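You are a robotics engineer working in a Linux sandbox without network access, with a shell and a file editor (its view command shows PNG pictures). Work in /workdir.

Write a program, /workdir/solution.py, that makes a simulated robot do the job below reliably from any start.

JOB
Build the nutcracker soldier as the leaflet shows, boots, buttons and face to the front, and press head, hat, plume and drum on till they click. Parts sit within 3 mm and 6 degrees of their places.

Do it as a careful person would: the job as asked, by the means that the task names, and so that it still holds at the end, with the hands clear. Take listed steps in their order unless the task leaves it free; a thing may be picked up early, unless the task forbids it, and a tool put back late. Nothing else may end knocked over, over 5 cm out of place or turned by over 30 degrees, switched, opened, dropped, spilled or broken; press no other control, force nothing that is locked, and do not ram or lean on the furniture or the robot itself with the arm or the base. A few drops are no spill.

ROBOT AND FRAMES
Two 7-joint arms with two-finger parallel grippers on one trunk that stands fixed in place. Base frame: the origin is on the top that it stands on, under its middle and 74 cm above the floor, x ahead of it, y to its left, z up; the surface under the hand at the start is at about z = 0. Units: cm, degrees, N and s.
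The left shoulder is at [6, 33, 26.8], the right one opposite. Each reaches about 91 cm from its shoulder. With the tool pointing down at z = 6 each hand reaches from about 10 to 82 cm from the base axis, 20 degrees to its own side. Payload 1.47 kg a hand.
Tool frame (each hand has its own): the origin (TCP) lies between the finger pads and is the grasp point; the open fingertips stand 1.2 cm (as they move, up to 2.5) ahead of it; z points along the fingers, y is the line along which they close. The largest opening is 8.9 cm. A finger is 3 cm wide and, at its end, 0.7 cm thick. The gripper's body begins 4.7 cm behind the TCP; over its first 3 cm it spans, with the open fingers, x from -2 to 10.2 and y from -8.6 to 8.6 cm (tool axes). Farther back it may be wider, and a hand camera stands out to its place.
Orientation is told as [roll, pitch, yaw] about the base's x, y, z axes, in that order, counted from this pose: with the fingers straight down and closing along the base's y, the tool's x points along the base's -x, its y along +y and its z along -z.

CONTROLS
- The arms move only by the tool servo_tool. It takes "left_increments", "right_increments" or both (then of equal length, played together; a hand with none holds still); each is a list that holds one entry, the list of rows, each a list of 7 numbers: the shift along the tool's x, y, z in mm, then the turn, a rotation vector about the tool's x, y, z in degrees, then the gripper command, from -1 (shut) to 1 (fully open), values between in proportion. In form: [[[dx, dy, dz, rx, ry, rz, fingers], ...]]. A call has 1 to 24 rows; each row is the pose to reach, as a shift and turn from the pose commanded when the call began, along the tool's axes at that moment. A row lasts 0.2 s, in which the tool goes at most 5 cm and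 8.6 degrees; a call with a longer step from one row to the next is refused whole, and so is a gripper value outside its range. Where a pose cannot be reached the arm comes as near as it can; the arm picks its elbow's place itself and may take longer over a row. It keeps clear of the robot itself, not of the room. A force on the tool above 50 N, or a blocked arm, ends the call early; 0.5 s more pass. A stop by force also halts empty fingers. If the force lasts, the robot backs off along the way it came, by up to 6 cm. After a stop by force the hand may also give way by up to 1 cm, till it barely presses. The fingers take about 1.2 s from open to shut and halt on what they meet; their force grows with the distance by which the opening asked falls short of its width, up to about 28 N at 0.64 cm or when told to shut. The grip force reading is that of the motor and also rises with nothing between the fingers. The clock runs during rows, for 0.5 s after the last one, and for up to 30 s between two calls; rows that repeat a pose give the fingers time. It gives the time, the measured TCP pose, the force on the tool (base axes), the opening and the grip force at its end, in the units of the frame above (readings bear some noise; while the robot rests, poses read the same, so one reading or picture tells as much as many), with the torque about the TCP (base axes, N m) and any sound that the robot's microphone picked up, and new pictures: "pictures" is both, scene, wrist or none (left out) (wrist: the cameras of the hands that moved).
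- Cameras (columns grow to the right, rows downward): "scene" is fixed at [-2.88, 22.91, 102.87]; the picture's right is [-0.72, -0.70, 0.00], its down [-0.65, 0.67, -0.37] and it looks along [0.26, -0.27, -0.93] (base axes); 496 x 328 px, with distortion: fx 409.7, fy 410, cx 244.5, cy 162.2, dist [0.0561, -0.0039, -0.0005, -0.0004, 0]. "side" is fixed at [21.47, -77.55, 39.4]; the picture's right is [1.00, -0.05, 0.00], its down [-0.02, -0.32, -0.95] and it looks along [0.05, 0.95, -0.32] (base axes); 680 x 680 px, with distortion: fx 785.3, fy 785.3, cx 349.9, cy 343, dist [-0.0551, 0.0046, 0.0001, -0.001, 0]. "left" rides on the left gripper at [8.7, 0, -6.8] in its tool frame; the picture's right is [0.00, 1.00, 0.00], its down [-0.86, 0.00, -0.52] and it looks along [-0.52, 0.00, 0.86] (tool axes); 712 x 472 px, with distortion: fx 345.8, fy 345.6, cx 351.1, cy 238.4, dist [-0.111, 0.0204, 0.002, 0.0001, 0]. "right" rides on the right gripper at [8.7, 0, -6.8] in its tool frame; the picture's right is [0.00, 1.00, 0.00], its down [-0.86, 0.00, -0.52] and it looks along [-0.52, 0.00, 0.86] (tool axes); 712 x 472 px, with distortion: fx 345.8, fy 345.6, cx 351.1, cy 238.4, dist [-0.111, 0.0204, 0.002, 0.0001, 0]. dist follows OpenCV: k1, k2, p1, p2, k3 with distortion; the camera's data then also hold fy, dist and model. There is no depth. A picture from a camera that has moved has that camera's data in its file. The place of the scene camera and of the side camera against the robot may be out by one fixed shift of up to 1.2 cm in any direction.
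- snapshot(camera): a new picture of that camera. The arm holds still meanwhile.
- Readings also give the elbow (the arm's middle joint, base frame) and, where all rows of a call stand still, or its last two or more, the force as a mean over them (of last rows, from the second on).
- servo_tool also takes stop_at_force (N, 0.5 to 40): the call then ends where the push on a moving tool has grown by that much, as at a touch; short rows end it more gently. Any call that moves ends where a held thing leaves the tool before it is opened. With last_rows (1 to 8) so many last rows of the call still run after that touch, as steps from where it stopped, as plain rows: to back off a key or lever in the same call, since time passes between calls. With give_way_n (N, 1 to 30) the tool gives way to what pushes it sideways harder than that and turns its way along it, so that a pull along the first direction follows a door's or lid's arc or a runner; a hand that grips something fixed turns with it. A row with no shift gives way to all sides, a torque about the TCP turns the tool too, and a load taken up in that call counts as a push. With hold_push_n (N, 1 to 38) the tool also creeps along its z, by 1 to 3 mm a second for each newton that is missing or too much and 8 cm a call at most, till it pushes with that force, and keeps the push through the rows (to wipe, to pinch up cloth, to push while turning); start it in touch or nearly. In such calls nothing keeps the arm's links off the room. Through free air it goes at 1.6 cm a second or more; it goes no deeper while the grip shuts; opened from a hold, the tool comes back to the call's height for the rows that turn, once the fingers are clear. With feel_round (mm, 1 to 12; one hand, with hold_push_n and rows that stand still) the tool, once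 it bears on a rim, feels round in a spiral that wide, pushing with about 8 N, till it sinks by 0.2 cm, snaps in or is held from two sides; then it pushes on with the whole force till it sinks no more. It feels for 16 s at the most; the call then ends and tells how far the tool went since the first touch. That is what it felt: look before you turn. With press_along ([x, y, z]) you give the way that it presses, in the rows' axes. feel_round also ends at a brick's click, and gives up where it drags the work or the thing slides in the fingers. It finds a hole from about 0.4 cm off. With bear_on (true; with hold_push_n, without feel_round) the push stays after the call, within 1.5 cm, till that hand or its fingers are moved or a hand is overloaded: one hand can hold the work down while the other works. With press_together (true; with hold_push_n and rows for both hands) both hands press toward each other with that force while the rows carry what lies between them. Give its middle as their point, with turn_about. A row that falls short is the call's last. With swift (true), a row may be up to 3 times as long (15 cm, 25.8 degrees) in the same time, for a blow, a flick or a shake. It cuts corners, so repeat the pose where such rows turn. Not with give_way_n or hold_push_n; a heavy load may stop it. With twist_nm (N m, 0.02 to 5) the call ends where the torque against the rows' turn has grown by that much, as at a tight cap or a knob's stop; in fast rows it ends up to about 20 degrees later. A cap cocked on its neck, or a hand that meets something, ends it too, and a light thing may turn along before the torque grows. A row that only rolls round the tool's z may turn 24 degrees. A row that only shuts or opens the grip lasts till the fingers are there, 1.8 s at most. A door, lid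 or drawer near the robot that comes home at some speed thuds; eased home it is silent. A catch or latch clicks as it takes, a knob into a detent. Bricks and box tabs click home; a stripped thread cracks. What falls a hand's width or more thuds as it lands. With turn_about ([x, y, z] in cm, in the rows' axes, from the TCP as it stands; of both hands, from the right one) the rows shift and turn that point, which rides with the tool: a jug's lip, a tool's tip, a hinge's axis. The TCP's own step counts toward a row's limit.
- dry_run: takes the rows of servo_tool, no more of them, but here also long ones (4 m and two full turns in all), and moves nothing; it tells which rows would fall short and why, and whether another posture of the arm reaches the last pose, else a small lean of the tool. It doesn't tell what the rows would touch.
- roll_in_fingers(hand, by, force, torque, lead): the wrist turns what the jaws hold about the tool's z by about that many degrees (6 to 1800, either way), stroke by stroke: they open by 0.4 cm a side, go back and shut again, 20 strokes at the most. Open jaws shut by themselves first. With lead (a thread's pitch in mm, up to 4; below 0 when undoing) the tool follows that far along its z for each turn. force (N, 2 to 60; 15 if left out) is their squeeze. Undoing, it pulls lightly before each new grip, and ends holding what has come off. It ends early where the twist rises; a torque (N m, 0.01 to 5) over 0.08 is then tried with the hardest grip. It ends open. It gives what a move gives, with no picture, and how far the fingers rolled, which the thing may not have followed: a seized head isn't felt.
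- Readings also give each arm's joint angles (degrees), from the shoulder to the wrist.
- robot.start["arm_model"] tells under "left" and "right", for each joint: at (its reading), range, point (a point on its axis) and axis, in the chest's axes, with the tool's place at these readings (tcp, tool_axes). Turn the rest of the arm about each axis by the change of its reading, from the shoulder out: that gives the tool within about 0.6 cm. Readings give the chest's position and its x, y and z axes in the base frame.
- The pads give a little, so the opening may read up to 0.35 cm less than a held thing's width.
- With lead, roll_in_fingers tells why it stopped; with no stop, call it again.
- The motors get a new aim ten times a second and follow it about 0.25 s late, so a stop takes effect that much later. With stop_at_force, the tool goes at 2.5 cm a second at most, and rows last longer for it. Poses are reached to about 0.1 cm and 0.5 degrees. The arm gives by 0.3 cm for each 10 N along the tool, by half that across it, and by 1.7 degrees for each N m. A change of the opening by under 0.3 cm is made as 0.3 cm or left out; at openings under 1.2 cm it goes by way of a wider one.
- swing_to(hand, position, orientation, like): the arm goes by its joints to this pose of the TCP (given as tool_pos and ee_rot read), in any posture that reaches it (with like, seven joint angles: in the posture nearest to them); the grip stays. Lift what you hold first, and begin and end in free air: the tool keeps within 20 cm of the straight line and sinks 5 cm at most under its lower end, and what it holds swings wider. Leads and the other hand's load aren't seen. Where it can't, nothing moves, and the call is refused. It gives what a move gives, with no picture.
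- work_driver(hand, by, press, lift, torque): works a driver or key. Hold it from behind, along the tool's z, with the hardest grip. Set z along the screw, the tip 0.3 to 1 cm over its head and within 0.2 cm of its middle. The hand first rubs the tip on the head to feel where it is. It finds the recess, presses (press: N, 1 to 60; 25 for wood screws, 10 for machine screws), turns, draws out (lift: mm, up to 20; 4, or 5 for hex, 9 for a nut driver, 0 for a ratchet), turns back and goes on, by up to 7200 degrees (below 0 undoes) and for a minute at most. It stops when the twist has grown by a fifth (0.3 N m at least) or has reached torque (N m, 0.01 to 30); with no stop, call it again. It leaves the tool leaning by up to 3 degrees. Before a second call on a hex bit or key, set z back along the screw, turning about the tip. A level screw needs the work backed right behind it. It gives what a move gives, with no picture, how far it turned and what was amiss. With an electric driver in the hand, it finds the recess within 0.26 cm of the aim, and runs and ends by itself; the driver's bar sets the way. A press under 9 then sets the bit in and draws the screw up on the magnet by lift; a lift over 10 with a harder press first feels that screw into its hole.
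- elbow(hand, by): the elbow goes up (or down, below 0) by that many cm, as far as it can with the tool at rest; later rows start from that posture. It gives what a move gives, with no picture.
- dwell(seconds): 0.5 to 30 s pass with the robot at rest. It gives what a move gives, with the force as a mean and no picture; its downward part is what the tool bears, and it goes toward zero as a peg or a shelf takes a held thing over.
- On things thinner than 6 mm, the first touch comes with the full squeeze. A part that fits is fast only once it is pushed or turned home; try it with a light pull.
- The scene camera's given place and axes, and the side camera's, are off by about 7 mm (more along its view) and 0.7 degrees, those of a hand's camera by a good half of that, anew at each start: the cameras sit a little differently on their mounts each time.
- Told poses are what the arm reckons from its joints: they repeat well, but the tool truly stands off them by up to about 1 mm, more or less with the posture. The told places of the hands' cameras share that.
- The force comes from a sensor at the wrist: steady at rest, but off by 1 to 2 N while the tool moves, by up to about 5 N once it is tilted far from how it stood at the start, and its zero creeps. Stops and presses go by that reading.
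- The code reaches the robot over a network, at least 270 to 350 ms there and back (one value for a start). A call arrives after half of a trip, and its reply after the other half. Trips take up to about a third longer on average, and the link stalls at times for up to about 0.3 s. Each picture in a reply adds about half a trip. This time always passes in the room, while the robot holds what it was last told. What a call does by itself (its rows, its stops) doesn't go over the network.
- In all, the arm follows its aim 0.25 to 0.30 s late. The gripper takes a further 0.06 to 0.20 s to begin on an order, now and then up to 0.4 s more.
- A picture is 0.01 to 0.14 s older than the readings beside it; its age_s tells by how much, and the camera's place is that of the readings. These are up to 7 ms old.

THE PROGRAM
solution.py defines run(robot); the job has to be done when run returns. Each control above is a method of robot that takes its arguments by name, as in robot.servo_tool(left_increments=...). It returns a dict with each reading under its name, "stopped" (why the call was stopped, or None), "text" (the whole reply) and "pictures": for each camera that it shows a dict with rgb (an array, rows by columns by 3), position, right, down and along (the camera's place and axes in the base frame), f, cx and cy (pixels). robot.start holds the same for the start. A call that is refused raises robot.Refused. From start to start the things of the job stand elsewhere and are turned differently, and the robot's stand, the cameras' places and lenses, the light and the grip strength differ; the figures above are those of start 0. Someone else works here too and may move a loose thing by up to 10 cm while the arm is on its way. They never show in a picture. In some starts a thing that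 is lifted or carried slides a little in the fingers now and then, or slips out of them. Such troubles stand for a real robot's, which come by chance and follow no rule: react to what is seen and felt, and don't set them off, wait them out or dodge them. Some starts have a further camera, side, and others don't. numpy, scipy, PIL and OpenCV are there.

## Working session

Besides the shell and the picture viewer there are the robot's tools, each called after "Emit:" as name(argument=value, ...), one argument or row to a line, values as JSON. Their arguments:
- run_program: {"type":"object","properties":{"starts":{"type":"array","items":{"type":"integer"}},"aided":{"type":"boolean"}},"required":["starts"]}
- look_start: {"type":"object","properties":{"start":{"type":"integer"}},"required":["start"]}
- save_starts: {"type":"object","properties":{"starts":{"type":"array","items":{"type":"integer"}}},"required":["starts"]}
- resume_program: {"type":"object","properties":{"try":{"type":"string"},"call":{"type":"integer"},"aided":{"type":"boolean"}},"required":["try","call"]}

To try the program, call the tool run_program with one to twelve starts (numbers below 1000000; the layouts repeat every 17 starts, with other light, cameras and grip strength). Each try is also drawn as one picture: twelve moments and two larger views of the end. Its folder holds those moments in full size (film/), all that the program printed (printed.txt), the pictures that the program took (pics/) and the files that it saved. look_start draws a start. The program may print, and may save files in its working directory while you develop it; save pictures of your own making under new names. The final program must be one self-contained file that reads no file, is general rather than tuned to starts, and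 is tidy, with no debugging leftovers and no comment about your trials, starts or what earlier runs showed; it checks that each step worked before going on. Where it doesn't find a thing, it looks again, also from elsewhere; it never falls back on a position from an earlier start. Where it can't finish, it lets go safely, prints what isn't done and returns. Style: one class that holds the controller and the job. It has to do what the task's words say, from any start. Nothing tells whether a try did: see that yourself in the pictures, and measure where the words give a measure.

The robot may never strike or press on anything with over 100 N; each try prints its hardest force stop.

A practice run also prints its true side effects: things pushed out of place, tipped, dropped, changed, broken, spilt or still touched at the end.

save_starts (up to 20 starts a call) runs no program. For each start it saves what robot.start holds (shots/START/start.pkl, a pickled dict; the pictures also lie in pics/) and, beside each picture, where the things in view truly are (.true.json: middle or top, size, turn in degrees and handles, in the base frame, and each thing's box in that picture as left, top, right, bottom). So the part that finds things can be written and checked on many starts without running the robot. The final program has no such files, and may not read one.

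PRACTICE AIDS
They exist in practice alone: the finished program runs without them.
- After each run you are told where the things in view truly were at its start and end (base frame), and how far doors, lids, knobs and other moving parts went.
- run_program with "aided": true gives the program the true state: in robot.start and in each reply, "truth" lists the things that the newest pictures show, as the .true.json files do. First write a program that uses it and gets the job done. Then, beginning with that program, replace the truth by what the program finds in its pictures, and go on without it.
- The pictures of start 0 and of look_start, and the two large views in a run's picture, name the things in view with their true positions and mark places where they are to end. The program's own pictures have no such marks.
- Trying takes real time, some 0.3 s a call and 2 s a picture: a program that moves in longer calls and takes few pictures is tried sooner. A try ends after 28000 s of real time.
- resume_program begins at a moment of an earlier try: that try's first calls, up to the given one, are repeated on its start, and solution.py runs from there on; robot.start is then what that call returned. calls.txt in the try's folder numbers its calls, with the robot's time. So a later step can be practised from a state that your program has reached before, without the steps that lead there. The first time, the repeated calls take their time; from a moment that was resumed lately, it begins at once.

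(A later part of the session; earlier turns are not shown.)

```bash
cd /workdir/dev; cat p3_vision.py; cat dev.py
```

```text
    # -------------------------------------------------------------------------- seeing

    def view_from(self, hand, picture):
        """A picture of this hand's camera, with what of the robot is in its way."""
        robot = STAND + [one for each in HANDS for one in placed(hand_solids(self.opening(each)), self.tool(each))]
        for each in HANDS:
            for centre in self.arm_balls(each, self.joints(each)[None])[0]:
                robot += placed([LINK], shift(*centre))
        return Record(hand=hand, tool=self.tool(hand), rgb=picture["rgb"], robot=robot, off=np.eye(4),
                      focal=np.array([picture["f"], picture.get("fy", picture["f"])]),
                      middle=np.array([picture["cx"], picture["cy"]]),
                      distortion=picture.get("dist", [0.0] * 5), costs=None)

    def camera(self, view):
        return view.tool @ self.mount[view.hand] @ view.off

    def opaque(self, skip=()):
        return [thing for thing in self.things.values()
                if thing.pose is not None and thing.name not in skip and thing.name != "glass"]

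    def backdrop(self, views, skip=()):
        """Works out what each view would show without the skipped things."""
        for view in views:
            if view.costs is None:
                depth, paint, _ = cast(view.robot, self.camera(view), GRID.reshape(-1, 2))
                view.bare = depth.reshape(GRID.shape[:2]) * in_picture(view, GRID, 1), paint.reshape(GRID.shape[:2])
            view.depth, view.behind = view.bare[0].astype(np.float32), view.bare[1].astype(np.uint8)
            view.depth[0, 0], view.owner = 0, np.full(GRID.shape[:2], -1, np.int8)
            for thing in self.opaque(skip):
                self.cover(view, thing)
            if view.costs is None:
                rate_colours(view)

    def cover(self, view, thing, solids=None):
        """Adds a thing, or some of its solids, to what the view is known to show."""
        corners = transform(inverse(self.camera(view)) @ thing.pose, thing.shape.corners)
        cells = (corners[:, :2] / np.maximum(corners[:, 2:], 0.1) - GRID[0, 0]) / GRID_STEP
        (left, top), (right, bottom) = np.maximum([cells.min(0), cells.max(0) + 2], 0).astype(int)
        box = np.s_[top:bottom, left:right]
        if GRID[box].size:
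            solids = placed(solids or thing.shape.solids, thing.pose)
            depth, paint, _ = cast(solids, self.camera(view), GRID[box].reshape(-1, 2))
            nearer = (depth < view.depth[box].ravel() - 0.01).reshape(view.depth[box].shape)
            view.depth[box][nearer], view.owner[box][nearer] = depth[nearer.ravel()], THINGS.index(thing.name)
            view.behind[box][nearer] = np.minimum(paint, ANY)[nearer.ravel()]

    def likeness(self, shape_, poses, views, thinning=1):
        """For each pose, how well the shape explains the views, and how much of it they show."""
        points = transform(poses, shape_.points[::thinning]).astype(np.float32)
        total, shown = np.zeros((2, len(poses)))
        for view in views:
            camera = self.camera(view)
            cells, depth = grid_cells(camera, points)
            gain, free = gain_at(view, shape_.paints[::thinning], cells, depth)
            eyes = transform(inverse(poses), camera[:3, 3])
            facing = np.sum(shape_.normals[::thinning] * (eyes[:, None] - shape_.points[::thinning]), -1)
            facing *= shape_.exposed[((eyes - shape_.points.mean(0)) @ DIRECTIONS.T).argmax(1), ::thinning]
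            area = np.maximum(facing, 0) / depth ** 3 * (thinning * (shape_.grain / GRID_STEP) ** 2)
            total += (gain * area).sum(1)
            shown += (free * area).sum(1)
        return total, shown

    def key_spots(self, paints, height, views, region, size=0.0):
        """The places of a region ((x0, x1), (y0, y1)) where paints stand out most at this height."""
        places = np.stack(np.meshgrid(*(np.arange(*span, 0.5) for span in region), [height]), -1)[:, :, 0]
        total = np.zeros(places.shape[:2])
        for view in views:
            cells = grid_cells(self.camera(view), places)
            total += np.max([gain_at(view, paint, *cells)[0] for paint in paints], axis=0).clip(-0.7)
        total = ndimage.gaussian_filter(total, max(1.5, 0.4 * size))
        peaks = (total == ndimage.maximum_filter(total, 5)) & (total >= min(0.2 * total.max(), total.max()))
        return places[peaks][np.argsort(-total[peaks])[:8], :2]

    def refine_rests(self, shape_, rests, spread, views):
        """Improves rests by random search; gives the poses of the best few that differ."""
        tilts = shape_.tilts if spread[3] else (0, 0)
        rests = np.tile(rests, (1 + 600 // len(rests), 1)).astype(float)
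        rests[:, :2] += spread[:2] * self.random.normal(size=(len(rests), 2))
        merit = self.likeness(shape_, resting(shape_, rests), views, 6)[0]
        for keep, scale, thinning in ((14, 1, 6), (10, 0.7, 4), (6, 0.4, 2), (6, 0.3, 2), (4, 0.12, 1)):
            rests = rests[distinct(shape_, resting(shape_, rests), merit, keep)]
            noise = np.insert(self.random.normal(size=(len(rests), 24, 5)), 0, 0, axis=1)
            rests = rests[:, None] + scale * noise * spread
            rests[..., 3] = rests[..., 3].clip(*tilts)
            merit = self.likeness(shape_, resting(shape_, rests.reshape(-1, 5)), views, thinning)[0]
            merit = merit.reshape(len(rests), -1)
            rests, merit = rests[np.arange(len(rests)), merit.argmax(1)], merit.max(1)
            if scale == 0.4 and shape_.tilts and not shape_.turns_freely:
                rests = np.array([(*rest[:3], np.clip(rest[3] + lean, *tilts), spin)
                                  for rest in rests[np.argsort(-merit)[:2]]
                                  for lean in ((0, -10, 10) if spread[3] else (0,)) for spin in range(0, 360, 10)])
                merit = self.likeness(shape_, resting(shape_, rests), views, thinning)[0]
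        return resting(shape_, rests)

    def guesses(self, thing, views, region):
        """Likely poses of a thing in a region, standing, lying or in the rack, the best first."""
        shape_, poses = thing.shape, []
        paints, height = shape_.key
        turns, swivel = ([0], 0) if shape_.turns_freely else (np.arange(0, 360, 20), 15)
        stands = [pose for stand in self.rack_stands(thing) for pose in stand @ spins(Z, turns)]
        if stands and thing.name in ("staff", "plume"):
            merit, shown = self.likeness(shape_, np.array(stands), views)
            if (merit / (shown + 1)).max() > 0.3:
                return stands[merit.argmax()][None]
        if thing.name == "leaflet":
            rests = product(*(np.arange(*span, 1.5) for span in region), range(-105, -70, 6), [0], [0])
            poses += list(self.refine_rests(shape_, np.array(list(rests)), (0.7, 0.7, 3, 0, 0), views))
        elif thing.name not in ("staff", "plume"):
            size = np.ptp(shape_.corners[:, 0])
            spots = self.key_spots(paints, height, views, region, size)
            rests = np.array([(*spot, heading, 0, 0) for spot in spots for heading in turns])
            wide = max(0.5, size / 7)
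            poses += list(self.refine_rests(shape_, rests, (wide, wide, swivel, 0, 0), views))
        if shape_.tilts:
            spots = self.key_spots(paints, max(shape_.width / 2, 1.0), views, region)
            tilts = (65, 90, 110) if np.ptp(shape_.tilts) > 50 else (90,)
            rests = np.array([(*spot, heading, tilt, spin) for spot in spots for heading in range(0, 360, 20)
                              for tilt in tilts for spin in (0, 90, 180, 270)[:len(turns)]])
            poses += list(self.refine_rests(shape_, rests, (0.6, 0.6, 10, 6, 2 * swivel), views))
        poses = np.array(poses + stands)
        merit = self.likeness(shape_, poses, views)[0]
        best = distinct(shape_, poses, merit, 4)
        return poses[best[merit[best] >= min(0.6 * merit.max(), merit.max())]]

    def choose(self, thing, poses, views):
        """Gives the thing that pose which, once fitted, agrees best in colours and edges.

        Tells whether that agreement is good enough to trust.
        """
        results = []
        for thing.pose in poses:
            share = self.fit([self.at_rest(thing)], views, (4, 2))[0]
            merit, shown = self.likeness(thing.shape, thing.pose[None], views)
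            results.append((merit[0] * share, thing.pose, share > 0.5 and merit[0] > 0.3 * shown[0] + 30))
        _, thing.pose, trusted = max(results, key=lambda result: result[0])
        return trusted

    def find_spin(self, thing, views):
        """Turns a part about its axis to where its marks agree best with the views."""
        if thing.shape.marks:
            self.backdrop(views, skip=[thing.name])
            for view in views:
                self.cover(view, thing, thing.shape.body)
            poses = thing.pose @ spins(Z, np.arange(0, 360, 3))
            merit = self.likeness(thing.shape.marks, poses, views)[0]
            thing.pose = poses[ndimage.gaussian_filter1d(merit, 0.7, mode="wrap").argmax()]

    def rack_stands(self, thing):
        """The poses in which the rack's holes hold this thing."""
        rack = self.things["rack"].pose
        if rack is None or thing.kind not in RACK_HOLES:
            return []
        return [rack @ shift(x, *RACK_HOLES[thing.kind]) for x in (-3, 3)]

    def figure(self):
        return [self.things["plinth"]] + [thing for thing in self.things.values() if thing.seat]

    def at_rest(self, thing):
        """A thing that rests, and how far it may be off: standing, set in a hole or lying."""
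        middle, axis = transform(thing.pose, (0, 0, thing.shape.height / 2)), thing.pose[:3, 2]
        if thing.name == "plinth":
            return Record(things=self.figure(), frame=thing.pose, slack=(1, 1, 0.004, 0.02, 0.02, 15))
        if abs(axis[2]) > 0.999 and (not thing.shape.tilts or transform(thing.pose, thing.shape.corners)[:, 2].min() < 0.1):
            return Record(things=[thing], frame=shift(*middle), slack=(1, 1, 0.004, 0.04, 0.04, 15))
        if abs(axis[2]) > 0.97:
            return Record(things=[thing], frame=thing.pose @ shift(z=1.2), slack=(0.2, 0.2, 0.06, 1.5, 1.5, 15))
        level = unit(np.cross(Z, axis))
        return Record(things=[thing], frame=frame(level, np.cross(axis, level), axis, middle),
                      slack=(0.5, 0.12, 0.5, 2.5, 5, 15))

    def fit(self, groups, views, reaches, calibrate=False):
        """Fits groups of things to the edges in the views; gives each one's share of edges found.

        The things of a group move as one, with a slack along and about the axes of its frame.
        With calibrate, each picture and each camera's mount may be slightly off as well.
        """
        count = len(groups)
        frames = ([group.frame for group in groups] + [view.off for view in views]
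                  + [self.mount[hand] for hand in HANDS])
        priors = frames[:count] + [np.eye(4) if calibrate else view.off for view in views] + frames[-2:]
        members = [(g, thing, inverse(group.frame) @ thing.pose)
                   for g, group in enumerate(groups) for thing in group.things]
        for reach in reaches:
            give = 1.0 if calibrate else 1e-3
            stiffness = np.concatenate([*(group.slack for group in groups),
                                        *[give * ARM_SLACK * (0.4 if reach > 4 else 1)] * len(views),
                                        *[give * MOUNT_SLACK] * 2]) ** -2.0
            scene = [one for thing in self.opaque() for one in placed(thing.shape.solids, thing.pose)]
            matches = []
            for (v, view), (g, thing, _) in product(enumerate(views), members):
                edges = model_edges(placed(thing.shape.solids, thing.pose), scene + view.robot, view, self.camera(view))
                if len(edges.spots) >= 8:
                    match_edges(view, edges, reach)
                    edges.points = transform(inverse(frames[g]), edges.points)
                    matches.append((view, edges, (g, count + v, count + len(views) + HANDS.index(view.hand))))
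            for width in np.maximum(reach / np.array([2.5, 4.0, 6.0]), 0.6):
                normal = np.diag(stiffness)
                pull = -stiffness * np.concatenate([untwist(inverse(a) @ b) for a, b in zip(priors, frames)])
                for view, edges, (g, v, m) in matches:
                    rates = edge_rates(view, edges, inverse(view.tool @ frames[m] @ frames[v]) @ frames[g])
                    slots = np.add.outer(6 * np.array([g, v, m]), np.arange(6)).ravel()
                    weight = EDGE_WEIGHT * edges.weight / (1 + (edges.miss / width) ** 2) ** 1.5
                    normal[np.ix_(slots, slots)] += rates.T @ (weight[:, None] * rates)
                    pull[slots] += rates.T @ (weight * edges.miss)
                steps = np.linalg.solve(normal, pull).reshape(-1, 6)
                frames = [pose @ twist(step) for pose, step in zip(frames, steps)]
            for g, thing, offset in members:
                thing.pose = frames[g] @ offset
            if calibrate:
                self.mount.update(zip(HANDS, frames[-2:]))
                for view, pose in zip(views, frames[count:]):
                    view.off = pose
        hits = [[] for _ in groups]
        for _, edges, (g, _, _) in matches:
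            hits[g].extend((np.abs(edges.miss) < 1.2) & (edges.weight > 0.2))
        return [np.mean(each) if len(each) > 12 else 0.0 for each in hits]

    def find_all(self, views):
        """Finds every thing in the survey views, and with that the true mounts of the cameras."""
        self.backdrop(views)
        for thing in self.things.values():
            poses = self.guesses(thing, views, REGIONS.get(thing.name, PARTS_REGION))
            thing.pose, thing.views = poses[0], list(views)
            if thing.name == "leaflet":
                slabs = [self.things["rack"], self.things["plinth"]]
                self.fit([self.at_rest(slab) for slab in slabs], views, (10, 7, 5, 3), calibrate=True)
                self.fit([self.at_rest(thing)], views, (8, 5, 3))
                self.backdrop(views, skip=("rack", "plinth"))
                for slab in slabs:
                    self.face_right_way(slab, views)
                self.backdrop(views)
            elif thing.name != "glass":
                thing.lost = bool(thing.shape.tilts) and not self.choose(thing, poses, views)
                for view in views:
                    self.cover(view, thing)
        for thing in self.things.values():
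            if thing.kind in STEPS:
                self.find_spin(thing, views)
        self.fit([self.at_rest(thing) for thing in self.things.values() if thing.name not in REGIONS and not thing.lost],
                 views, (3, 2), calibrate=True)

    def face_right_way(self, thing, views):
        """Tells a slab from the same turned by half a turn, by its holes and what stands in them."""
        poses = thing.pose @ spins(Z, [0, 180])
        if thing.name == "rack":
            merit = [self.likeness(SHAPES["staff"], pose @ [shift(x, 7, 0.5) for x in (-3, 3)], views)[0].max()
                     for pose in poses]
        else:
            merit = self.likeness(thing.shape.marks, poses, views)[0]
        thing.pose = poses[np.argmax(merit)]

from core import *
import pickle,time,sys,os,glob,traceback,warnings; warnings.simplefilter('ignore')
np.set_printoptions(precision=2,suppress=True,linewidth=220)
ALLSEATS=[s for v in STEPS.values() for s in v]
class Dev(Builder):
    def __init__(s,robot):
        super().__init__(robot); s.log=[('start',robot.start)]; s.tag='survey'; s.n=0; s.out=open('notes.txt','w'); s.t0=time.time()
    def note(s,*a):
        a=[x if not isinstance(x,tuple) else ' '.join(map(str,x)) for x in a]
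        print('%d %.0f'%(s.n,s.state['clock']),s.tag,*a,file=s.out,flush=True)
    def call(s,control,**a):
        s.n+=1
        try: r=super().call(control,**a)
        except s.robot.Refused as e: s.note('REFUSED',control,e,{k:np.round(v,1) for k,v in a.items() if k in('position','orientation','like')}); raise
        s.log.append((s.tag,dict(r,n=s.n,args=(control,a),belief={k:(t.pose,t.hand) for k,t in s.things.items()},mount=dict(s.mount))))
        if r.get('stopped'): s.note('STOP',r['stopped'][:70] if 'as was asked' not in r['stopped'] else 'touch')
        if r.get('heard'): s.note('HEARD',r['heard'])
        return r
    def recover(s):
        if s.lost_things():
            s.note('recover',[t.name for t in s.lost_things()]); super().recover(); s.note('still lost',[t.name for t in s.lost_things()])
    def checkpoint(s,tag):
        s.tag=tag
        T={k:{a:(v if a!='seat' or v is None else [i for i,x in enumerate(ALLSEATS) if x is v][0]) for a,v in vars(t).items() if a not in('shape','views')} for k,t in s.things.items()}
        pickle.dump((T,s.mount,s.asked,s.aim),open('cp%d.pkl'%s.n,'wb'))
    def restore(s,folder,n):
        T,s.mount,s.asked,s.aim=pickle.load(open(f'{folder}/cp{n}.pkl','rb')); s.n=n
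        for k,t in T.items():
            vars(s.things[k]).update(t,studied=False)
            if t['seat'] is not None: s.things[k].seat=ALLSEATS[t['seat']]
def run(robot,Dev=Dev):
    resumed=robot.start['clock']>0
    if resumed:
        folder,n=open('/workdir/dev/resume.txt').read().split(); folder='/workdir/runs/'+folder; now=robot.start
        b=Dev(Record(start=pickle.load(open(folder+'/start.pkl','rb')))); b.robot=robot; b.state=now; b.restore(folder,int(n)); pickle.dump(b.log[0][1],open('start.pkl','wb'))
    else: b=Dev(robot); pickle.dump(robot.start,open('start.pkl','wb'))
    try:
        if not resumed: b.look_round()
        b.build()
    except Exception: print(traceback.format_exc()[-900:])
    finally:
        pickle.dump(b.log,open('log.pkl','wb')); print('clock %.0f real %.0f'%(b.state['clock'],time.time()-b.t0))
```

```bash
cd /workdir/dev; sed -n 60,170p p0b_shapes.py
```

```text
    """A kind of thing.

    body: how it looks. marks: what on the body shows which way it is turned. bounds: the room it
    takes. key: a paint and the height on its axis where that paint stands out. balls: (x, y, z,
    radius) that cover it while it is carried.
    """
    solids = [*body, *marks]
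    corners = np.vstack([one.points for one in solids])
    traits = {"turns_freely": False, "tilts": None, "width": 0.0, "front": (Z, 180), **traits}
    return Record(solids=solids, body=body, marks=marks and sampled(marks, solids, 0.12), bounds=bounds, key=key,
                  balls=np.array(balls), corners=corners[ConvexHull(corners).vertices], height=corners[:, 2].max(),
                  **vars(sampled(solids, solids, grain)), **traits)


def column(z0, z1, radius):
    count = 1 + int(np.ceil((z1 - z0) / radius))
    return [(0, 0, z, 1.1 * radius) for z in np.linspace(z0, z1, count)]


def drum_balls(z0, z1, radius):
    return [((radius - 0.7) * np.cos(angle), (radius - 0.7) * np.sin(angle), z, 0.85)
            for angle in np.arange(12) * np.pi / 6 for z in np.linspace(z0 + 0.7, z1 - 0.7, 3)]


PLINTH_TOP, RACK_TOP = 1.8, 2.4
ARM_PEG = shift(z=6.0) @ turn(Y, -90)
BOARD = shift(0, -9.65, 0) @ turn(X, -30)

# tilts: the range in which a thing may lie. width and shaft: the diameter and the stretch of
# the axis where it can be gripped. holds: the heights at which the pads are tried. front: where
# the marks face that show its turn, and up to what angle from there they are easily seen.
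SHAPES = {
    "leaflet": shape(
        [block((-21, 21), (0, 0.3), (0.3, 30.5), ANY, BOARD)] + [
            block(across, (-0.02, 0.1), up, paint, BOARD) for across, up, paint in (
                ((12.5, 19.7), (4.1, 9.5), GREEN), ((5, 11), (2.2, 3.6), GREEN), ((-19, -13), (18.6, 20.4), GREEN),
                ((6.5, 9.7), (6.6, 9.1), RED), ((-0.8, 1.2), (21.4, 23.6), RED), ((7.2, 9), (10.7, 12.3), BLACK),
                ((-17.4, -15.1), (6.2, 8.4), BLACK), ((-14.7, -12.6), (11.8, 14), BLACK))],
        [block((-21.5, 21.5), (-0.3, 3), (0, 31), at=BOARD), block((-21, 21), (0, 12), (0, 16)),
         block((-90, 90), (12, 30), (0, 120))], ([GREEN], 0.0), grain=0.7),
    "tin": shape([rod(0, 11.8, 5.4, BUSY)], [bound(0, 12.3, 6.0)], ([BUSY], 10.0), grain=1.3, turns_freely=True),
    "glass": shape([rod(2, 17, 0.9, BRUSHES), rod(17, 23, 0.9, BUSY)], [bound(0, 25, 7.0)], ([BRUSHES], 10.0),
                   grain=0.6, turns_freely=True),
    "rack": shape(
        [block((-6, 6), (-10, 10), (0, RACK_TOP), WOOD)]
        + [bore(x, y, RACK_TOP, radius) for x in (-3, 3) for y, radius in ((-7, 0.43), (0, 0.9))],
        [block((-6, 6), (-10, 10), (0, RACK_TOP))], ([WOOD], RACK_TOP), grain=0.9),
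    "plinth": shape(
        [block((-7, 7), (-5.2, 5.2), (0, PLINTH_TOP), GREEN)],
        [block((-7, 7), (-5.2, 5.2), (0, PLINTH_TOP)), bound(PLINTH_TOP, 3.1, 0.4, shift(4.3, -2.8))],
        ([GREEN], PLINTH_TOP), grain=0.5,
        marks=[block((-6.6, 6.6), (-5.22, -5.1), (0.65, 1.1), GOLD), peg(PLINTH_TOP, 3.1, at=shift(4.3, -2.8)),
               bore(1.25, 0.8, PLINTH_TOP, 0.43), bore(-1.25, 0.8, PLINTH_TOP, 0.43),
               bore(-5.6, -1.2, PLINTH_TOP, 0.33)]),
    "leg": shape(
        [peg(1.3, 0), peg(8.3, 9.6), rod(1.3, 1.4, 1.05, WHITE), rod(1.31, 4.5, 1.06, BLACK),
         rod(4.5, 4.8, 1.08, GOLD), rod(4.8, 8.3, 1.05, WHITE)],
        [bound(0, 9.6, 0.4), bound(1.3, 8.3, 1.05), block((-0.9, 0.9), (-2.1, 0), (1.3, 2.4))],
        ([BLACK], 3.0), column(2.2, 7.4, 1.05) + column(0.45, 1.2, 0.4) + column(8.4, 9.15, 0.4)
        + [(x, -1.5, 1.9, 0.6) for x in (-0.4, 0.4)],
        marks=[block((-0.9, 0.9), (-2.05, -0.2), (1.35, 2.33), BLACK, rounding=0.38)],
        grain=0.3, tilts=(50, 130), width=2.1, shaft=(1.4, 8.3), holds=(7.0, 6.1, 5.2, 4.0, 2.8), front=(-Y, 100)),
    "coat": shape(
        [lathe([(2.6, 0)] + rounded(2.6, 6.4, 0.3), RED), rod(0.01, 0.33, 2.63, GOLD), rod(1.2, 2.1, 2.62, BLACK),
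         peg(6.4, 7.7)],
        [bound(0, 6.4, 2.6), bound(6.4, 7.7, 0.4)], ([RED], 4.0), drum_balls(0, 6.4, 2.6) + column(6.6, 7.3, 0.4),
        marks=[block((-0.57, 0.57), (-2.67, -2.3), (1.1, 2.2), GOLD)]
        + [dot(2.63, side * angle, z, size, paint) for side in (-1, 1) for angle, z, size, paint in
           ((90, 5.1, 0.43, HOLE), (31.5, 5.15, 0.25, GOLD), (27.2, 4.07, 0.25, GOLD), (22.7, 3.0, 0.25, GOLD))]
        + [rod(z - 0.08, z + 0.08, 2.625, GOLD, arc=(-22, 22)) for z in (3.0, 4.07, 5.15)],
        grain=0.3, tilts=(88, 92), width=5.2, shaft=(2.3, 6.1), holds=(4.6, 3.8), front=(-Y, 55)),
    "arm": shape(
        [lathe(rounded(0.76, 0, -0.43) + [(0.76, 1.4)], WHITE), rod(1.4, 2.1, 0.85, GOLD), rod(2.1, 6.88, 0.82, RED),
         lathe([(0.84, 6.88)] + rounded(0.84, 7.4, 0.22), GOLD)],
        [bound(0, 7.4, 0.83), bound(0, 2.46, 0.4, ARM_PEG)], ([RED], 4.5),
        column(0.8, 6.6, 0.82) + [(x, 0, 6, 0.45) for x in (-1.3, -2.05)],
        marks=[peg(0.6, 2.46, chamfer=0.17, at=ARM_PEG)],
        grain=0.25, tilts=(85, 105), width=1.65, shaft=(0.5, 7.2), holds=(5.9, 5.0, 4.1, 3.4, 2.2), front=(-X, 100)),
    "head": shape(
        [rod(0, 3.8, 2.1, SKIN), peg(3.8, 5.1)],
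        [bound(0, 3.8, 2.15), bound(3.8, 5.1, 0.4), block((-0.3, 0.3), (-2.66, -1.7), (1.7, 2.8)),
         block((-0.85, 0.85), (-2.44, -1.5), (0, 0.8))], ([SKIN, WHITE], 2.0),
        drum_balls(0, 3.8, 2.2) + column(4.0, 4.7, 0.4) + [(0, -2.2, 2.25, 0.6)],
        marks=[rod(0.32, 3.7, 2.19, WHITE, arc=(70, 290)),
               block((-0.3, 0.3), (-2.64, -1.7), (1.7, 2.8), SKIN, rounding=0.2),
               block((-0.85, 0.85), (-2.44, -1.5), (0, 0.8), WHITE, rounding=0.18),
               rod(0.86, 1.28, 2.12, WHITE, arc=(-19, 19)), rod(1.35, 1.65, 2.12, BLACK, arc=(-22, 22))]
        + [dot(2.12, side * 23.3, 2.72, 0.23, BLUE) for side in (-1, 1)],
        grain=0.28, tilts=(86, 94), width=4.3, shaft=(0.3, 3.7), holds=(1.8, 2.3, 2.8), front=(-Y, 70)),
    "hat": shape(
        [lathe([(2.29, 0)] + rounded(2.28, 3.8, 0.18), BLACK), rod(0.01, 0.73, 2.31, GOLD),
         rod(3.1, 3.45, 2.31, GOLD), bore(0, 0, 3.8, 0.38)],
        [bound(0, 3.8, 2.3)], ([BLACK], 2.0), drum_balls(0, 3.8, 2.3),
        tilts=(88, 92), turns_freely=True, width=4.6, shaft=(0.2, 3.6), holds=(1.9, 2.4, 2.9)),
    "drum": shape(
        [rod(0, 2.4, 1.8, BLUE), rod(0.01, 0.35, 1.84, GOLD), rod(2.4, 2.75, 1.84, GOLD),
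         rod(2.4, 2.77, 1.77, WHITE)],
        [bound(0, 2.8, 1.82)], ([BLUE, WHITE], 2.2), drum_balls(0, 2.8, 1.82),
        grain=0.4, tilts=(88, 92), turns_freely=True, width=3.65, shaft=(0.1, 2.7), holds=(1.7, 2.1, 2.5)),
    "plume": shape(
        [peg(1.2, 0, 0.3, 0.08), rod(1.2, 1.46, 0.7, GOLD, sides=16),
         lathe([(0.69, 1.46), (0.71, 2.45), (0.56, 3.2), (0.08, 3.86)], WHITE, sides=16)],
        [bound(0, 1.2, 0.3), bound(1.2, 3.86, 0.7)], ([WHITE], 2.5), column(0.35, 1.0, 0.3) + column(1.9, 3.1, 0.7),
        grain=0.2, tilts=(70, 110), turns_freely=True, width=1.4, shaft=(1.2, 2.9), holds=(2.3, 2.7, 3.1)),
    "staff": shape(
        [rod(0, 13.4, 0.3, GOLD, sides=16), lathe([(0.68, 13.4), (0.7, 14.8), (0.18, 15.6)], GOLD, sides=16)],
        [bound(0, 13.4, 0.3), bound(13.4, 15.6, 0.7)], ([GOLD], 9.0), column(0.35, 13.0, 0.32) + column(14, 14.9, 0.7),
        grain=0.3, tilts=(86, 90), turns_freely=True, width=0.6, shaft=(3.0, 13.0), holds=(6.0, 8.0, 10.0)),
}

# In the order in which they are looked for, with the regions of those that are only in the way.
```

```bash
cd /workdir/runs; cut -c1-200 010_start12/notes.txt
```

```text
17 76 one leg plan right plinth 2.6 [ -0.3   -1.47   4.9  -89.11 108.98  36.91]
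19 83 one leg inspect 0.03 0.1 []
24 96 one leg line True True [ 1.26 -0.04  4.05  0.31  0.22  0.19] [-0.07  0.04 -0.01  0.13  0.27  0.3 ]
25 98 one leg line True True [-0.01  0.    1.72  0.26  0.2  -0.41] [-0.07  0.03 -0.01  0.06  0.25 -0.41]
26 101 one leg STOP touch
26 101 one leg in [-0.81 -0.03 -0.79  0.11 -0.21  0.25] [ 0.  -0.2  0.5] 1.13
27 102 one leg line True True [-0.04 -0.05  1.68 -0.17  0.22  1.62] [-0.07  0.05 -0.    0.11  0.25  0.94]
28 104 one leg line True True [ 0.01 -0.04  1.68 -0.13 -0.32 -1.53] [-0.07  0.05 -0.    0.23  0.21 -0.7 ]
29 106 one leg line True True [-0.05 -0.04  1.73 -0.18  0.2   0.98] [-0.07  0.04 -0.01  0.08  0.25  0.48]
30 108 one leg in [-0.63  0.03 -0.63  0.24  0.21 -0.23] [-0.3  0.1  0.4] 0.88
31 111 one leg in [ 0.01  0.01  0.01  0.18 -0.19 -0.08] [ 0.  -0.9  2.1] -0.01
35 121 one leg audit one leg 0.94 [ 0.01  0.01  0.02  0.24 -0.08 -9.37] False
37 128 one leg inspect 0.02 0.4 []
46 150 one leg audit one leg 0.94 [-0.   -0.03  0.04  0.36 -0.08  0.2 ] True
51 165 other leg plan left plinth 0.4 [ -0.75   0.     6.47 180.    -0.     0.  ]
53 175 other leg inspect 0.02 0.1 []
59 192 other leg line True True [-1.21  0.01  4.18  0.04 -0.19 -0.57] [ 0.   -0.01  0.04  0.1  -0.29 -0.6 ]
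60 194 other leg line True True [ 0.06 -0.    1.71  0.21 -0.04  0.26] [-0.01  0.02  0.04  0.29 -0.24 -0.43]
61 197 other leg STOP touch
61 197 other leg in [ 0.01  0.03 -1.12  0.21  0.04 -0.26] [-0.4 -0.4 -0.5] 1.12
62 199 other leg line True True [ 0.06 -0.01  1.68  0.18 -0.04  0.18] [-0.01  0.02  0.04  0.29 -0.25 -0.45]
63 200 other leg line True True [ 0.   -0.01  1.68 -0.03  0.07 -0.28] [-0.01  0.02  0.04  0.29 -0.24 -0.47]
64 203 other leg STOP touch
64 203 other leg in [-0.01 -0.07 -1.12 -0.03 -0.07  0.28] [-0.2 -0.1  0.1] 1.12
65 204 other leg line True True [ 0.   -0.07  1.66 -0.06  0.08  0.11] [-0.01  0.02  0.04  0.28 -0.24 -0.53]
66 206 other leg line True True [ 0.13  0.    1.75 -0.07  0.07  0.28] [-0.01  0.02  0.04  0.27 -0.25 -0.41]
67 209 other leg STOP touch
67 209 other leg in [-0.03 -0.   -1.19 -0.07 -0.07 -0.28] [0.1 0.1 0.4] 1.19
68 210 other leg line True True [ 0.2  -0.02  1.72 -0.1   0.09 -0.15] [-0.01  0.02  0.04  0.26 -0.24 -0.29]
69 212 other leg line True True [-0.12 -0.03  1.67 -0.09  0.09 -0.29] [-0.01  0.02  0.04  0.28 -0.25 -0.43]
70 214 other leg STOP touch
70 214 other leg in [ 0.04  0.   -1.18  0.21  0.21  0.19] [ 0.2 -0.2  0.1] 1.18
71 216 other leg line True True [-0.09  0.02  1.76  0.09 -0.11 -0.27] [-0.01  0.02  0.04  0.26 -0.24 -0.51]
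72 217 other leg line True True [-0.08  0.09  1.73 -0.35  0.01  0.18] [-0.01  0.02  0.04  0.23 -0.23 -0.52]
73 220 other leg in [-0.05  0.04 -0.82  0.05  0.19 -0.18] [ 0.4 -0.6  0.1] 0.83
74 222 other leg in [-0.03 -0.02 -0.04  0.05  0.19 -0.18] [-0.7  0.6  2.8] 0.04
78 234 other leg audit other leg 0.95 [ 0.02 -0.06  0.01 -0.44 -0.08  2.55] True
81 246 coat plan left plinth 0.4 [  0.38  -0.65   4.82 155.88 -90.     0.  ]
83 252 coat inspect 0.02 0.4 []
88 266 coat line True True [ 0.02  0.09  4.04 -0.02 -0.11  0.19] [-0.02  0.01 -0.01 -0.06 -0.09 -0.05]
89 268 coat line True True [-0.    0.02  1.61  0.02 -0.15  0.  ] [-0.01  0.01 -0.01 -0.02 -0.13 -0.03]
90 271 coat in [ 0.04 -0.01 -0.85  0.14  0.05 -0.  ] [ 0.1  0.8 -0.2] 0.84
91 274 coat STOP touch
91 274 coat in [ 0.05 -0.01 -0.04  0.14  0.05 -0.  ] [-0.2  0.8  0.9] 0.03
95 284 coat audit coat 0.95 [ 0.02 -0.04  0.04 -0.22 -0.1  -0.75] True
97 301 one arm plan right coat 1.4 [  1.05   0.     4.67   0.   180.     0.  ]
102 316 one arm inspect 0.02 0.3 []
107 330 one arm line True True [ 3.17  0.11  1.21  0.26 -0.1   0.95] [ 0.01  0.06  0.07 -0.02  0.05  0.11]
108 332 one arm line True True [ 2.01 -0.04  0.09 -0.34  0.33  0.05] [-0.    0.04  0.05 -0.24  0.42  0.06]
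109 334 one arm slide 1.2 1.35 [ 0.12 -0.01  0.05  0.05  1.01 -0.16] [-0.2 -0.2 -0.3]
110 337 one arm slide 0.8 0.84 [ 0.05  0.02  0.03 -0.21  0.33 -0.48] [-0.2 -0.5 -0.1]
111 339 one arm slide 0.35 0.49 [ 0.06  0.02  0.05 -0.12  0.31 -0.39] [-0.2 -0.3  0.1]
112 341 one arm slide -0.1 0.12 [ 0.15  0.02  0.06  0.04  0.96 -1.07] [-0.1 -0.2 -0.2]
116 354 one arm audit one arm 0.97 [ 0.04  0.03 -0.01  0.44  0.82  2.22] True
122 373 other arm plan right coat 1.4 [  1.05   0.     4.67   0.   180.     0.  ]
126 387 other arm inspect 0.02 1.0 []
131 399 other arm line True True [ 3.15 -0.04  1.28  0.09  0.19  0.4 ] [-0.    0.05  0.06 -0.1   0.06  0.27]
132 401 other arm line True True [ 1.97  0.03  0.05 -0.    0.68  0.53] [-0.01  0.04  0.04 -0.25  0.44  0.11]
133 403 other arm line True True [ 2.06  0.07  0.15 -0.05  0.16  0.48] [-0.01  0.04  0.04 -0.23  0.38  0.04]
134 406 other arm slide 1.2 1.30 [-0.02 -0.01  0.02  0.2  -0.43 -0.33] [-0.2  0.  -0.3]
135 408 other arm slide 0.8 0.93 [-0.07 -0.02  0.04 -0.08 -0.65 -1.15] [0.2 0.1 0. ]
136 410 other arm slide 0.35 0.55 [-0.14  0.02  0.02 -0.03 -0.91 -0.75] [-0.1 -0.4 -0.4]
137 412 other arm slide -0.1 0.12 [-0.12 -0.    0.07 -0.21 -1.44 -0.86] [-0.2 -0.3 -0.4]
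143 429 other arm audit one arm 0.97 [ 0.09  0.05 -0.01  0.25  1.05  9.72] False
143 429 other arm audit other arm 0.97 [-0.02 -0.03 -0.01  0.24  0.06  1.66] True
145 438 one arm inspect 0.15 7.0 []
147 446 one arm audit one arm 0.97 [ 0.08  0.06 -0.03  0.21  1.01 15.21] False
147 446 one arm audit other arm 0.87 [-0.03 -0.05 -0.02  0.39  0.01  4.61] False
149 453 one arm inspect 0.09 3.7 []
158 476 one arm audit one arm 0.95 [-0.   -0.33  0.01  4.53  0.08  4.39] False
158 476 one arm audit other arm 0.96 [ 0.02 -0.22 -0.02  1.09  0.7   1.26] False
160 484 one arm inspect 0.10 4.1 []
169 506 one arm audit one arm 0.96 [ 0.01 -0.24 -0.03  4.43  0.33  2.97] False
169 506 one arm audit other arm 0.91 [ 0.05 -0.19 -0.07  2.27  1.12 -1.23] False
171 514 one arm inspect 0.10 3.4 []
180 536 one arm audit one arm 0.97 [ 0.01 -0.05 -0.02  2.44  0.45 -1.92] True
180 536 one arm audit other arm 0.91 [ 0.08 -0.15 -0.07  3.51  1.7  -7.28] False
184 549 other arm inspect 0.03 1.2 []
195 576 other arm audit one arm 0.93 [ 0.03  0.16 -0.06  3.39  1.06 -4.59] False
195 576 other arm audit other arm 0.98 [-0.    0.11 -0.06 -1.37  0.31  1.42] True
197 584 one arm inspect 0.30 12.2 []
199 591 one arm audit one arm 0.97 [ 0.01  0.24 -0.02  3.13  0.51 13.41] False
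199 591 one arm audit other arm 0.87 [-0.01  0.04 -0.01 -1.15  0.34  1.07] True
201 600 one arm inspect 0.02 0.7 []
210 622 one arm audit one arm 0.93 [ 0.   -0.04  0.01  3.73  0.52  1.12] False
210 622 one arm audit other arm 0.95 [ 0.01 -0.21 -0.02 -1.8   0.76 -4.02] False
212 630 one arm inspect 0.02 1.9 []
221 651 one arm audit one arm 0.96 [-0.01  0.06  0.01  0.77  0.23  7.21] False
221 651 one arm audit other arm 0.89 [ 0.03 -0.16 -0.06 -2.18  0.99 -5.55] False
223 659 one arm inspect 0.01 0.1 []
232 680 one arm audit one arm 0.95 [-0.   -0.04 -0.01  1.36  0.18  2.21] True
232 680 one arm audit other arm 0.94 [ 0.04 -0.17 -0.05 -2.88  1.13 -7.67] False
236 693 other arm inspect 0.05 0.6 []
247 720 other arm audit one arm 0.90 [ 0.01  0.2  -0.03  1.79  0.5   6.63] False
247 720 other arm audit other arm 0.98 [-0.01  0.1  -0.04 -1.23  0.35  2.93] True
249 729 one arm inspect 0.07 1.5 []
258 751 one arm audit one arm 0.98 [ 0.    0.01 -0.    1.52  0.3   2.05] True
258 751 one arm audit other arm 0.93 [-0.   -0.17 -0.03 -1.53  0.65  4.76] False
262 764 other arm inspect 0.11 8.9 []
266 777 other arm audit one arm 0.95 [-0.   -0.02 -0.02  1.5   0.1   8.15] False
266 777 other arm audit other arm 0.97 [ 0.01 -0.12 -0.05 -1.7   0.7   2.36] True
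268 785 one arm inspect 0.01 1.0 []
277 807 one arm audit one arm 0.93 [-0.01  0.02  0.03  2.44  0.44  2.29] True
277 807 one arm audit other arm 0.77 [ 0.01 -0.2  -0.05 -1.29  1.05  7.94] False
281 820 other arm inspect 0.05 1.7 []
292 847 other arm audit one arm 0.95 [-0.03 -0.36  0.03  3.56  0.29  0.56] False
292 847 other arm audit other arm 0.95 [ 0.02 -0.11 -0.02  1.9   0.56  1.73] True
294 855 one arm inspect 0.07 2.9 []
303 877 one arm audit one arm 0.97 [-0.   -0.08 -0.05  2.93  0.29  1.52] True
303 877 one arm audit other arm 0.94 [ 0.04 -0.05 -0.09  4.46  0.85  4.05] False
307 890 other arm inspect 0.08 6.6 []
311 904 other arm audit one arm 0.96 [-0.   -0.07 -0.03  2.82  0.36  0.94] True
311 904 other arm audit other arm 0.96 [ 0.03 -0.05 -0.08  4.43  1.3  -6.53] False
315 916 other arm inspect 0.04 2.7 []
326 943 other arm audit one arm 0.92 [ 0.01  0.24 -0.01  2.62  0.69  9.53] False
326 943 other arm audit other arm 0.97 [-0.01  0.07 -0.03 -1.21  0.34  2.32] True
328 952 one arm inspect 0.03 1.7 []
337 974 one arm audit one arm 0.97 [-0.01 -0.04 -0.02  2.07  0.21  1.89] True
337 974 one arm audit other arm 0.89 [ 0.01 -0.17 -0.05 -1.56  0.79  5.28] False
```

```bash
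cd /workdir/runs; cut -c1-170 010_start5/notes.txt | grep -v ' line ' | head -150; cd ../dev; cat tt.py rp.py lg.py
```

```text
17 74 one leg plan left plinth 3.9 [ -0.41   1.59   4.9  114.91 -88.95  47.6 ]
19 84 one leg inspect 0.04 0.2 []
28 107 one leg in [ 0.63 -0.01 -0.6   0.    0.12  0.09] [0.3 0.1 0.1] 0.87
29 110 one leg STOP touch
29 110 one leg in [ 0.06 -0.05 -0.05 -0.07  0.12  0.16] [ 0.  -0.1  0.9] 0.08
33 122 one leg audit one leg 0.92 [ 0.01 -0.03  0.05  0.27  0.04 -2.69] True
36 134 other leg plan left plinth 0.5 [  1.01  -0.27   6.47 178.46 -23.49   0.  ]
38 140 other leg inspect 0.00 0.3 []
45 159 other leg STOP touch
45 159 other leg in [ 0.02 -0.02 -1.19  0.25 -0.01 -0.07] [-0.5  0.   0.2] 1.19
48 165 other leg in [ 0.01  0.01 -0.85 -0.26 -0.18  0.3 ] [ 0.2  0.2 -0.2] 0.86
49 168 other leg in [ 0.05 -0.03 -0.06  0.14  0.22  0.3 ] [0.  0.9 3. ] 0.06
53 180 other leg audit other leg 0.84 [-0.01 -0.08  0.04 -0.27  0.16 -2.19] True
58 196 coat plan right plinth 1.1 [  -0.01   -0.04    4.78  102.01 -132.95   13.43]
60 204 coat inspect 0.02 0.5 []
69 230 coat in [ 0.18  0.01 -0.81 -0.23 -0.11  0.2 ] [0.3 0.  0.4] 0.83
70 232 coat STOP touch
70 232 coat in [-0.02  0.01 -0.09 -0.13 -0.01  0.2 ] [-0.2  0.2  1.2] 0.08
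76 249 coat audit coat 0.97 [ 0.01 -0.03  0.01 -0.35 -0.16 -0.09] True
79 267 other arm plan right coat 1.2 [  0.87   0.     6.23   0.   165.     0.  ]
81 273 other arm inspect 0.01 0.4 []
88 291 other arm slide 1.2 1.36 [-0.07  0.03  0.02 -0.35 -0.7  -1.03] [ 0.2  0.2 -0.4]
89 293 other arm slide 0.8 0.92 [-0.11  0.02  0.03 -0.18 -0.49 -0.58] [ 0.2  0.1 -0.4]
90 295 other arm slide 0.35 0.48 [-0.2   0.04  0.07 -0.06 -1.14 -0.67] [ 0.3  0.1 -0.4]
91 297 other arm slide -0.1 0.08 [-0.13  0.03  0.04 -0.2  -0.55 -1.  ] [ 0.2  0.1 -0.3]
97 316 other arm audit other arm 0.96 [ 0.01  0.05 -0.03  0.72  0.46  2.04] True
100 327 one arm plan right coat 1.0 [  1.05   0.     5.37   0.   180.     0.  ]
102 332 one arm inspect 0.00 0.2 []
110 352 one arm slide 1.2 1.40 [ 0.16  0.03  0.04 -0.27  1.52 -0.3 ] [ 0.   0.2 -0.1]
111 354 one arm slide 0.8 1.09 [ 0.14  0.    0.06 -0.02  1.4  -1.41] [ 0.1  0.2 -0.1]
112 356 one arm slide 0.35 0.57 [ 0.11 -0.01  0.06  0.02  1.28 -2.27] [ 0.1  0.2 -0.1]
113 359 one arm slide -0.1 0.32 [ 0.24 -0.02  0.1  -0.03  1.95 -0.74] [ 0.   0.3 -0.2]
116 366 one arm slide 1.2 1.34 [ 0.14  0.08 -0.04 -0.27  0.96  0.07] [-0.2  0.5 -0.1]
117 368 one arm slide 0.8 1.14 [ 0.24  0.01  0.05  0.14  2.01 -0.17] [-0.1  0.5 -0.3]
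120 375 one arm slide 1.2 1.26 [-0.01  0.01 -0.01  0.05  0.36 -0.77] [-0.2  0.5 -0.4]
121 378 one arm slide 0.8 1.00 [ 0.1   0.01  0.05 -0.02  1.07  0.06] [-0.3  0.4 -0.5]
122 380 one arm slide 0.35 0.51 [ 0.02  0.01  0.02 -0.01  0.67 -1.21] [-0.2  0.2 -0.5]
123 382 one arm slide -0.1 0.09 [ 0.08 -0.01  0.03 -0.04  0.97 -0.85] [-0.4  0.2 -0.6]
131 406 one arm audit one arm 0.94 [ 0.03  0.01 -0.1   0.95  0.29  0.87] True
131 406 one arm audit other arm 0.95 [ 0.11  0.13 -0.09  0.26  1.19  1.3 ] True
138 429 head plan left coat 0.5 [   0.19   -0.72    3.44  142.8  -109.58    0.  ]
140 435 head inspect 0.03 0.1 []
147 453 head in [ 0.03 -0.01 -0.94 -0.11 -0.3   0.08] [-0.1  0.1  2.3] 0.95
148 455 head STOP touch
148 455 head in [ 0.03 -0.1  -0.52 -0.21 -0.2   0.08] [-0.6 -0.2  0.9] 0.53
149 457 head press [0.03 0.01 0.53] [ 0.3 -0.4  1.9] None
150 458 head press [-0.01 -0.01  0.52] [ 1.4 -0.5  5. ] None
151 460 head press [0.01 0.   0.49] [ 0.4 -0.3  6.5] None
152 461 head press [ 0.01 -0.06  0.38] [0.  0.9 8.9] None
153 463 head press [ 0.05 -0.01  0.34] [-0.1  0.2 11. ] None
154 464 head HEARD snap
154 464 head press [-0.02  0.   -0.03] [ 1.3 -0.8  7.2] snap
159 475 head audit head 0.91 [ 0.    0.01  0.01  0.09 -0.15 -0.01] True
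159 475 head audit one arm 0.93 [ 0.06 -0.03 -0.06  0.19  1.07  3.83] False
159 475 head audit other arm 0.86 [ 0.15  0.06 -0.14  0.71  2.18  0.05] False
161 484 one arm inspect 0.11 4.7 []
170 507 one arm audit one arm 0.89 [-0.05 -0.16 -0.07  1.94  0.11 -0.28] True
170 507 one arm audit other arm 0.88 [ 0.17 -0.1  -0.11  1.34  2.36 -4.81] False
172 516 other arm inspect 0.06 1.0 []
181 538 other arm audit one arm 0.84 [ 0.02  0.05 -0.07  2.02  0.71 -1.  ] True
181 538 other arm audit other arm 0.93 [-0.03 -0.04 -0.05 -1.01  0.08  3.45] False
183 547 other arm inspect 0.03 1.9 ['drum']
185 556 other arm audit one arm 0.89 [ 0.01  0.04 -0.07  2.34  1.01 -5.64] False
185 556 other arm audit other arm 0.92 [-0.03 -0.05 -0.05 -0.94  0.24  3.29] True
185 556 next recover ['drum']
188 570 next still lost []
190 579 one arm inspect 0.21 8.8 []
192 588 one arm audit one arm 0.86 [ -0.03   0.04  -0.09   2.29   0.87 -12.5 ] False
192 588 one arm audit other arm 0.87 [-0.04 -0.06 -0.02 -0.51 -0.06  4.85] False
194 596 one arm inspect 0.02 0.3 []
204 620 one arm audit one arm 0.90 [-0.01  0.14 -0.01 -2.98  0.49 -2.89] False
204 620 one arm audit other arm 0.63 [-0.06  0.06  0.19  3.99  0.06  4.26] False
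206 629 one arm inspect 0.03 1.4 []
215 651 one arm audit one arm 0.85 [-0.03  0.09 -0.06 -1.98  0.13 -2.  ] True
215 651 one arm audit other arm 0.86 [-0.01  0.39  0.   -2.58  0.32 11.24] False
217 660 other arm inspect 0.03 4.0 []
226 682 other arm audit one arm 0.88 [-0.03 -0.12 -0.06 -3.79  0.93  1.76] False
226 682 other arm audit other arm 0.93 [-0.01 -0.13 -0.01  1.52 -0.07  5.12] False
228 691 other arm inspect 0.03 3.6 ['drum']
230 700 other arm audit one arm 0.86 [-0.01 -0.17 -0.09 -3.23  1.15  0.39] True
230 700 other arm audit other arm 0.95 [-0.01 -0.08 -0.04  1.04 -0.08  1.1 ] True
230 700 next recover ['drum']
233 714 next still lost []
233 714 hat plan left head 0.6 [  -0.38   -0.65    3.5    90.   -155.88   -0.  ]
237 727 hat inspect 0.03 1.1 []
244 746 hat in [-0.05 -0.   -0.83 -0.21  0.32 -0.09] [-0.1  0.1 -0.1] 0.83
245 748 hat STOP touch
245 748 hat in [-0.02 -0.07 -0.11 -0.21  0.32 -0.09] [0.  0.  1.2] 0.11
246 750 hat press [ 0.03 -0.02  0.09] [-0.1 -0.5  2.2] None
247 751 hat press [ 0.07 -0.06  0.09] [-0.4  0.3  4.3] None
248 753 hat HEARD snap
248 753 hat press [ 0.04 -0.02 -0.02] [-0.9  0.3  5.9] snap
253 764 hat audit hat 0.92 [ 0.03  0.04 -0.05 -0.16  0.45 -0.  ] True
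253 764 hat audit one arm 0.88 [ 0.04 -0.12 -0.08 -3.7   1.68 -0.31] False
253 764 hat audit other arm 0.87 [ 0.01 -0.03 -0.1   1.08  0.94  3.74] False
258 780 one arm inspect 0.05 1.4 []
271 812 one arm gone hat
271 812 one arm audit one arm 0.93 [-0.03 -0.09 -0.07  0.67 -0.16 -1.51] True
271 812 one arm audit other arm 0.87 [ 0.07  0.07 -0.12  0.26  0.69  3.16] True
271 812 next recover ['hat']
292 884 next still lost ['hat']
292 884 hat recover ['hat']
312 953 hat still lost ['hat']
312 953 hat plan None
312 953 hat recover ['hat']
332 1022 hat still lost ['hat']
332 1022 hat plan None
332 1022 hat recover ['hat']
352 1092 hat still lost ['hat']
352 1092 hat plan None
352 1092 hat recover ['hat']
372 1161 hat still lost ['hat']
372 1161 hat plan None
372 1161 hat recover ['hat']
392 1230 hat still lost ['hat']
392 1230 hat plan None
392 1230 hat recover ['hat']
412 1300 hat still lost ['hat']
412 1300 hat plan None
412 1300 hat recover ['hat']
432 1369 hat still lost ['hat']
432 1369 hat plan None
432 1369 hat recover ['hat']
452 1439 hat still lost ['hat']
452 1439 hat plan None
from rp import *
run=sys.argv[1]; L=loadp(run); names=sys.argv[2].replace('_',' ').split(','); a,z=int(sys.argv[3]),int(sys.argv[4])
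for _,r in L[1:]:
    if a<=r['n']<=z and r.get('pictures') and 'truth' in r:
        o=str(r['n'])
        for k in names:
            t=Record(name=k,pose=r['belief'][k][0],shape=SHAPES[k.split()[-1]]); q=compare(t,r['truth'])
            if q: o+=' | %s%s d%s y%.0f (t%.0f)'%(k[-5:],'*' if r['belief'][k][1] else '',np.round(q[0],2),q[1],q[3]['tilt'])
        print(o)
"""replay helpers: builder with beliefs as logged after call n"""
from dev import *
from tv import compare,overlay,scene,kind_of,centre
from mont import mont,loadp
def at(run,n,L=None):
    L=L or loadp(run); b=Builder(Record(start=pickle.load(open(f'/workdir/runs/{run}/start.pkl','rb'))))
    r=[r for t,r in L[1:] if r['n']==n][0]; last=[r for t,r in L[1:] if r['n']<=n and 'left_tool_pos' in r][-1]
    b.state={**last,'pictures':r.get('pictures',{})}; b.mount=dict(r['mount'])
    cps=sorted(int(f.split('cp')[-1][:-4]) for f in glob.glob(f'/workdir/runs/{run}/cp*.pkl')); cp=[c for c in cps if c<n]
    if cp:
        for k,t in pickle.load(open(f'/workdir/runs/{run}/cp{cp[-1]}.pkl','rb'))[0].items():
            if t['seat'] is not None: b.things[k].seat=ALLSEATS[t['seat']]
    for k,(p,h) in r['belief'].items():
        t=b.things[k]; t.pose=p; t.hand=h
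        if h: t.grip=inverse(b.tool(h))@p
    V=[b.view_from(h,p) for h,p in b.state['pictures'].items()]
    return b,(V[0] if V else None),r
def crop(b,v,im,point,half=70,scale=3):
    s=transform(inverse(b.camera(v)),point); c=to_pixels(v,s[:2]/s[2]); M=np.array([[scale,0,scale*(half-c[0])],[0,scale,scale*(half-c[1])]])
    return cv2.warpAffine(im,M,(2*half*scale,)*2,flags=cv2.INTER_CUBIC),M
def shot(b,v,point,names=None,half=70,scale=3,gamma=.7):
    im,M=crop(b,v,(255*(v.rgb/255)**gamma).astype('u1'),point,half,scale); sc=scene(b)+v.robot
    for t in b.things.values():
        if t.pose is None or names is not None and t.name not in names: continue
        e=model_edges(placed(t.shape.solids,t.pose),sc,v,b.camera(v))
        for p in to_pixels(v,e.spots)@M[:,:2].T+M[:,2]: cv2.circle(im,(int(p[0]*16),int(p[1]*16)),16,(0,255,255),-1,cv2.LINE_AA,4)
    return im
if __name__=='__main__':
    run,name=sys.argv[1],sys.argv[2].replace('_',' '); L=loadp(run); ims=[]; lab=[]
    half=int(os.environ.get('H',75))
    for n in sys.argv[3:]:
        b,v,r=at(run,int(n),L); t=b.things[name]; c=transform(t.pose,(0,0,float(os.environ.get('Z',t.shape.height/2))))
        ims.append(shot(b,v,c,None if not os.environ.get('RAW') else [],half,max(1,round(230/half)))); q=compare(t,r['truth']) if 'truth' in r else None
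        lab.append(n+(' d%s y%.0f t%.0f'%(np.round(q[0],2),q[1],q[2]) if q else ''))
    mont(ims,min(4,len(ims)),labels=lab)
import pickle,sys,numpy as np
from types import SimpleNamespace
np.set_printoptions(precision=2,suppress=True,linewidth=220)
L=pickle.load(open(f'/workdir/runs/{sys.argv[1]}/log.pkl','rb')); a,b=int(sys.argv[2]),int(sys.argv[3])
for t,r in L[1:]:
    if a<=r['n']<=b:
        c,A=r['args']; h=A.get('hand') or A.get('camera') or ('left' if 'left_increments' in A else 'right')
        if 'clock' not in r or c=='snapshot': print(r['n'],c); continue
        print(r['n'],'%.0f'%r['clock'],c[:5],h[0],len(A[h+'_increments'][0]) if c=='servo_tool' else '',r[h+'_tool_pos'],r[h+'_ee_rot'],'F',r[h+'_wrist_force'],'o',r[h+'_opening'],r[h+'_gripper_force'],'P' if r.get('pictures') else '',r['stopped'] or '',np.round(r[h+'_joint angles']).astype(int) if 'j' in sys.argv else '')
        if 't' in sys.argv: print('    ',r['text'])
```

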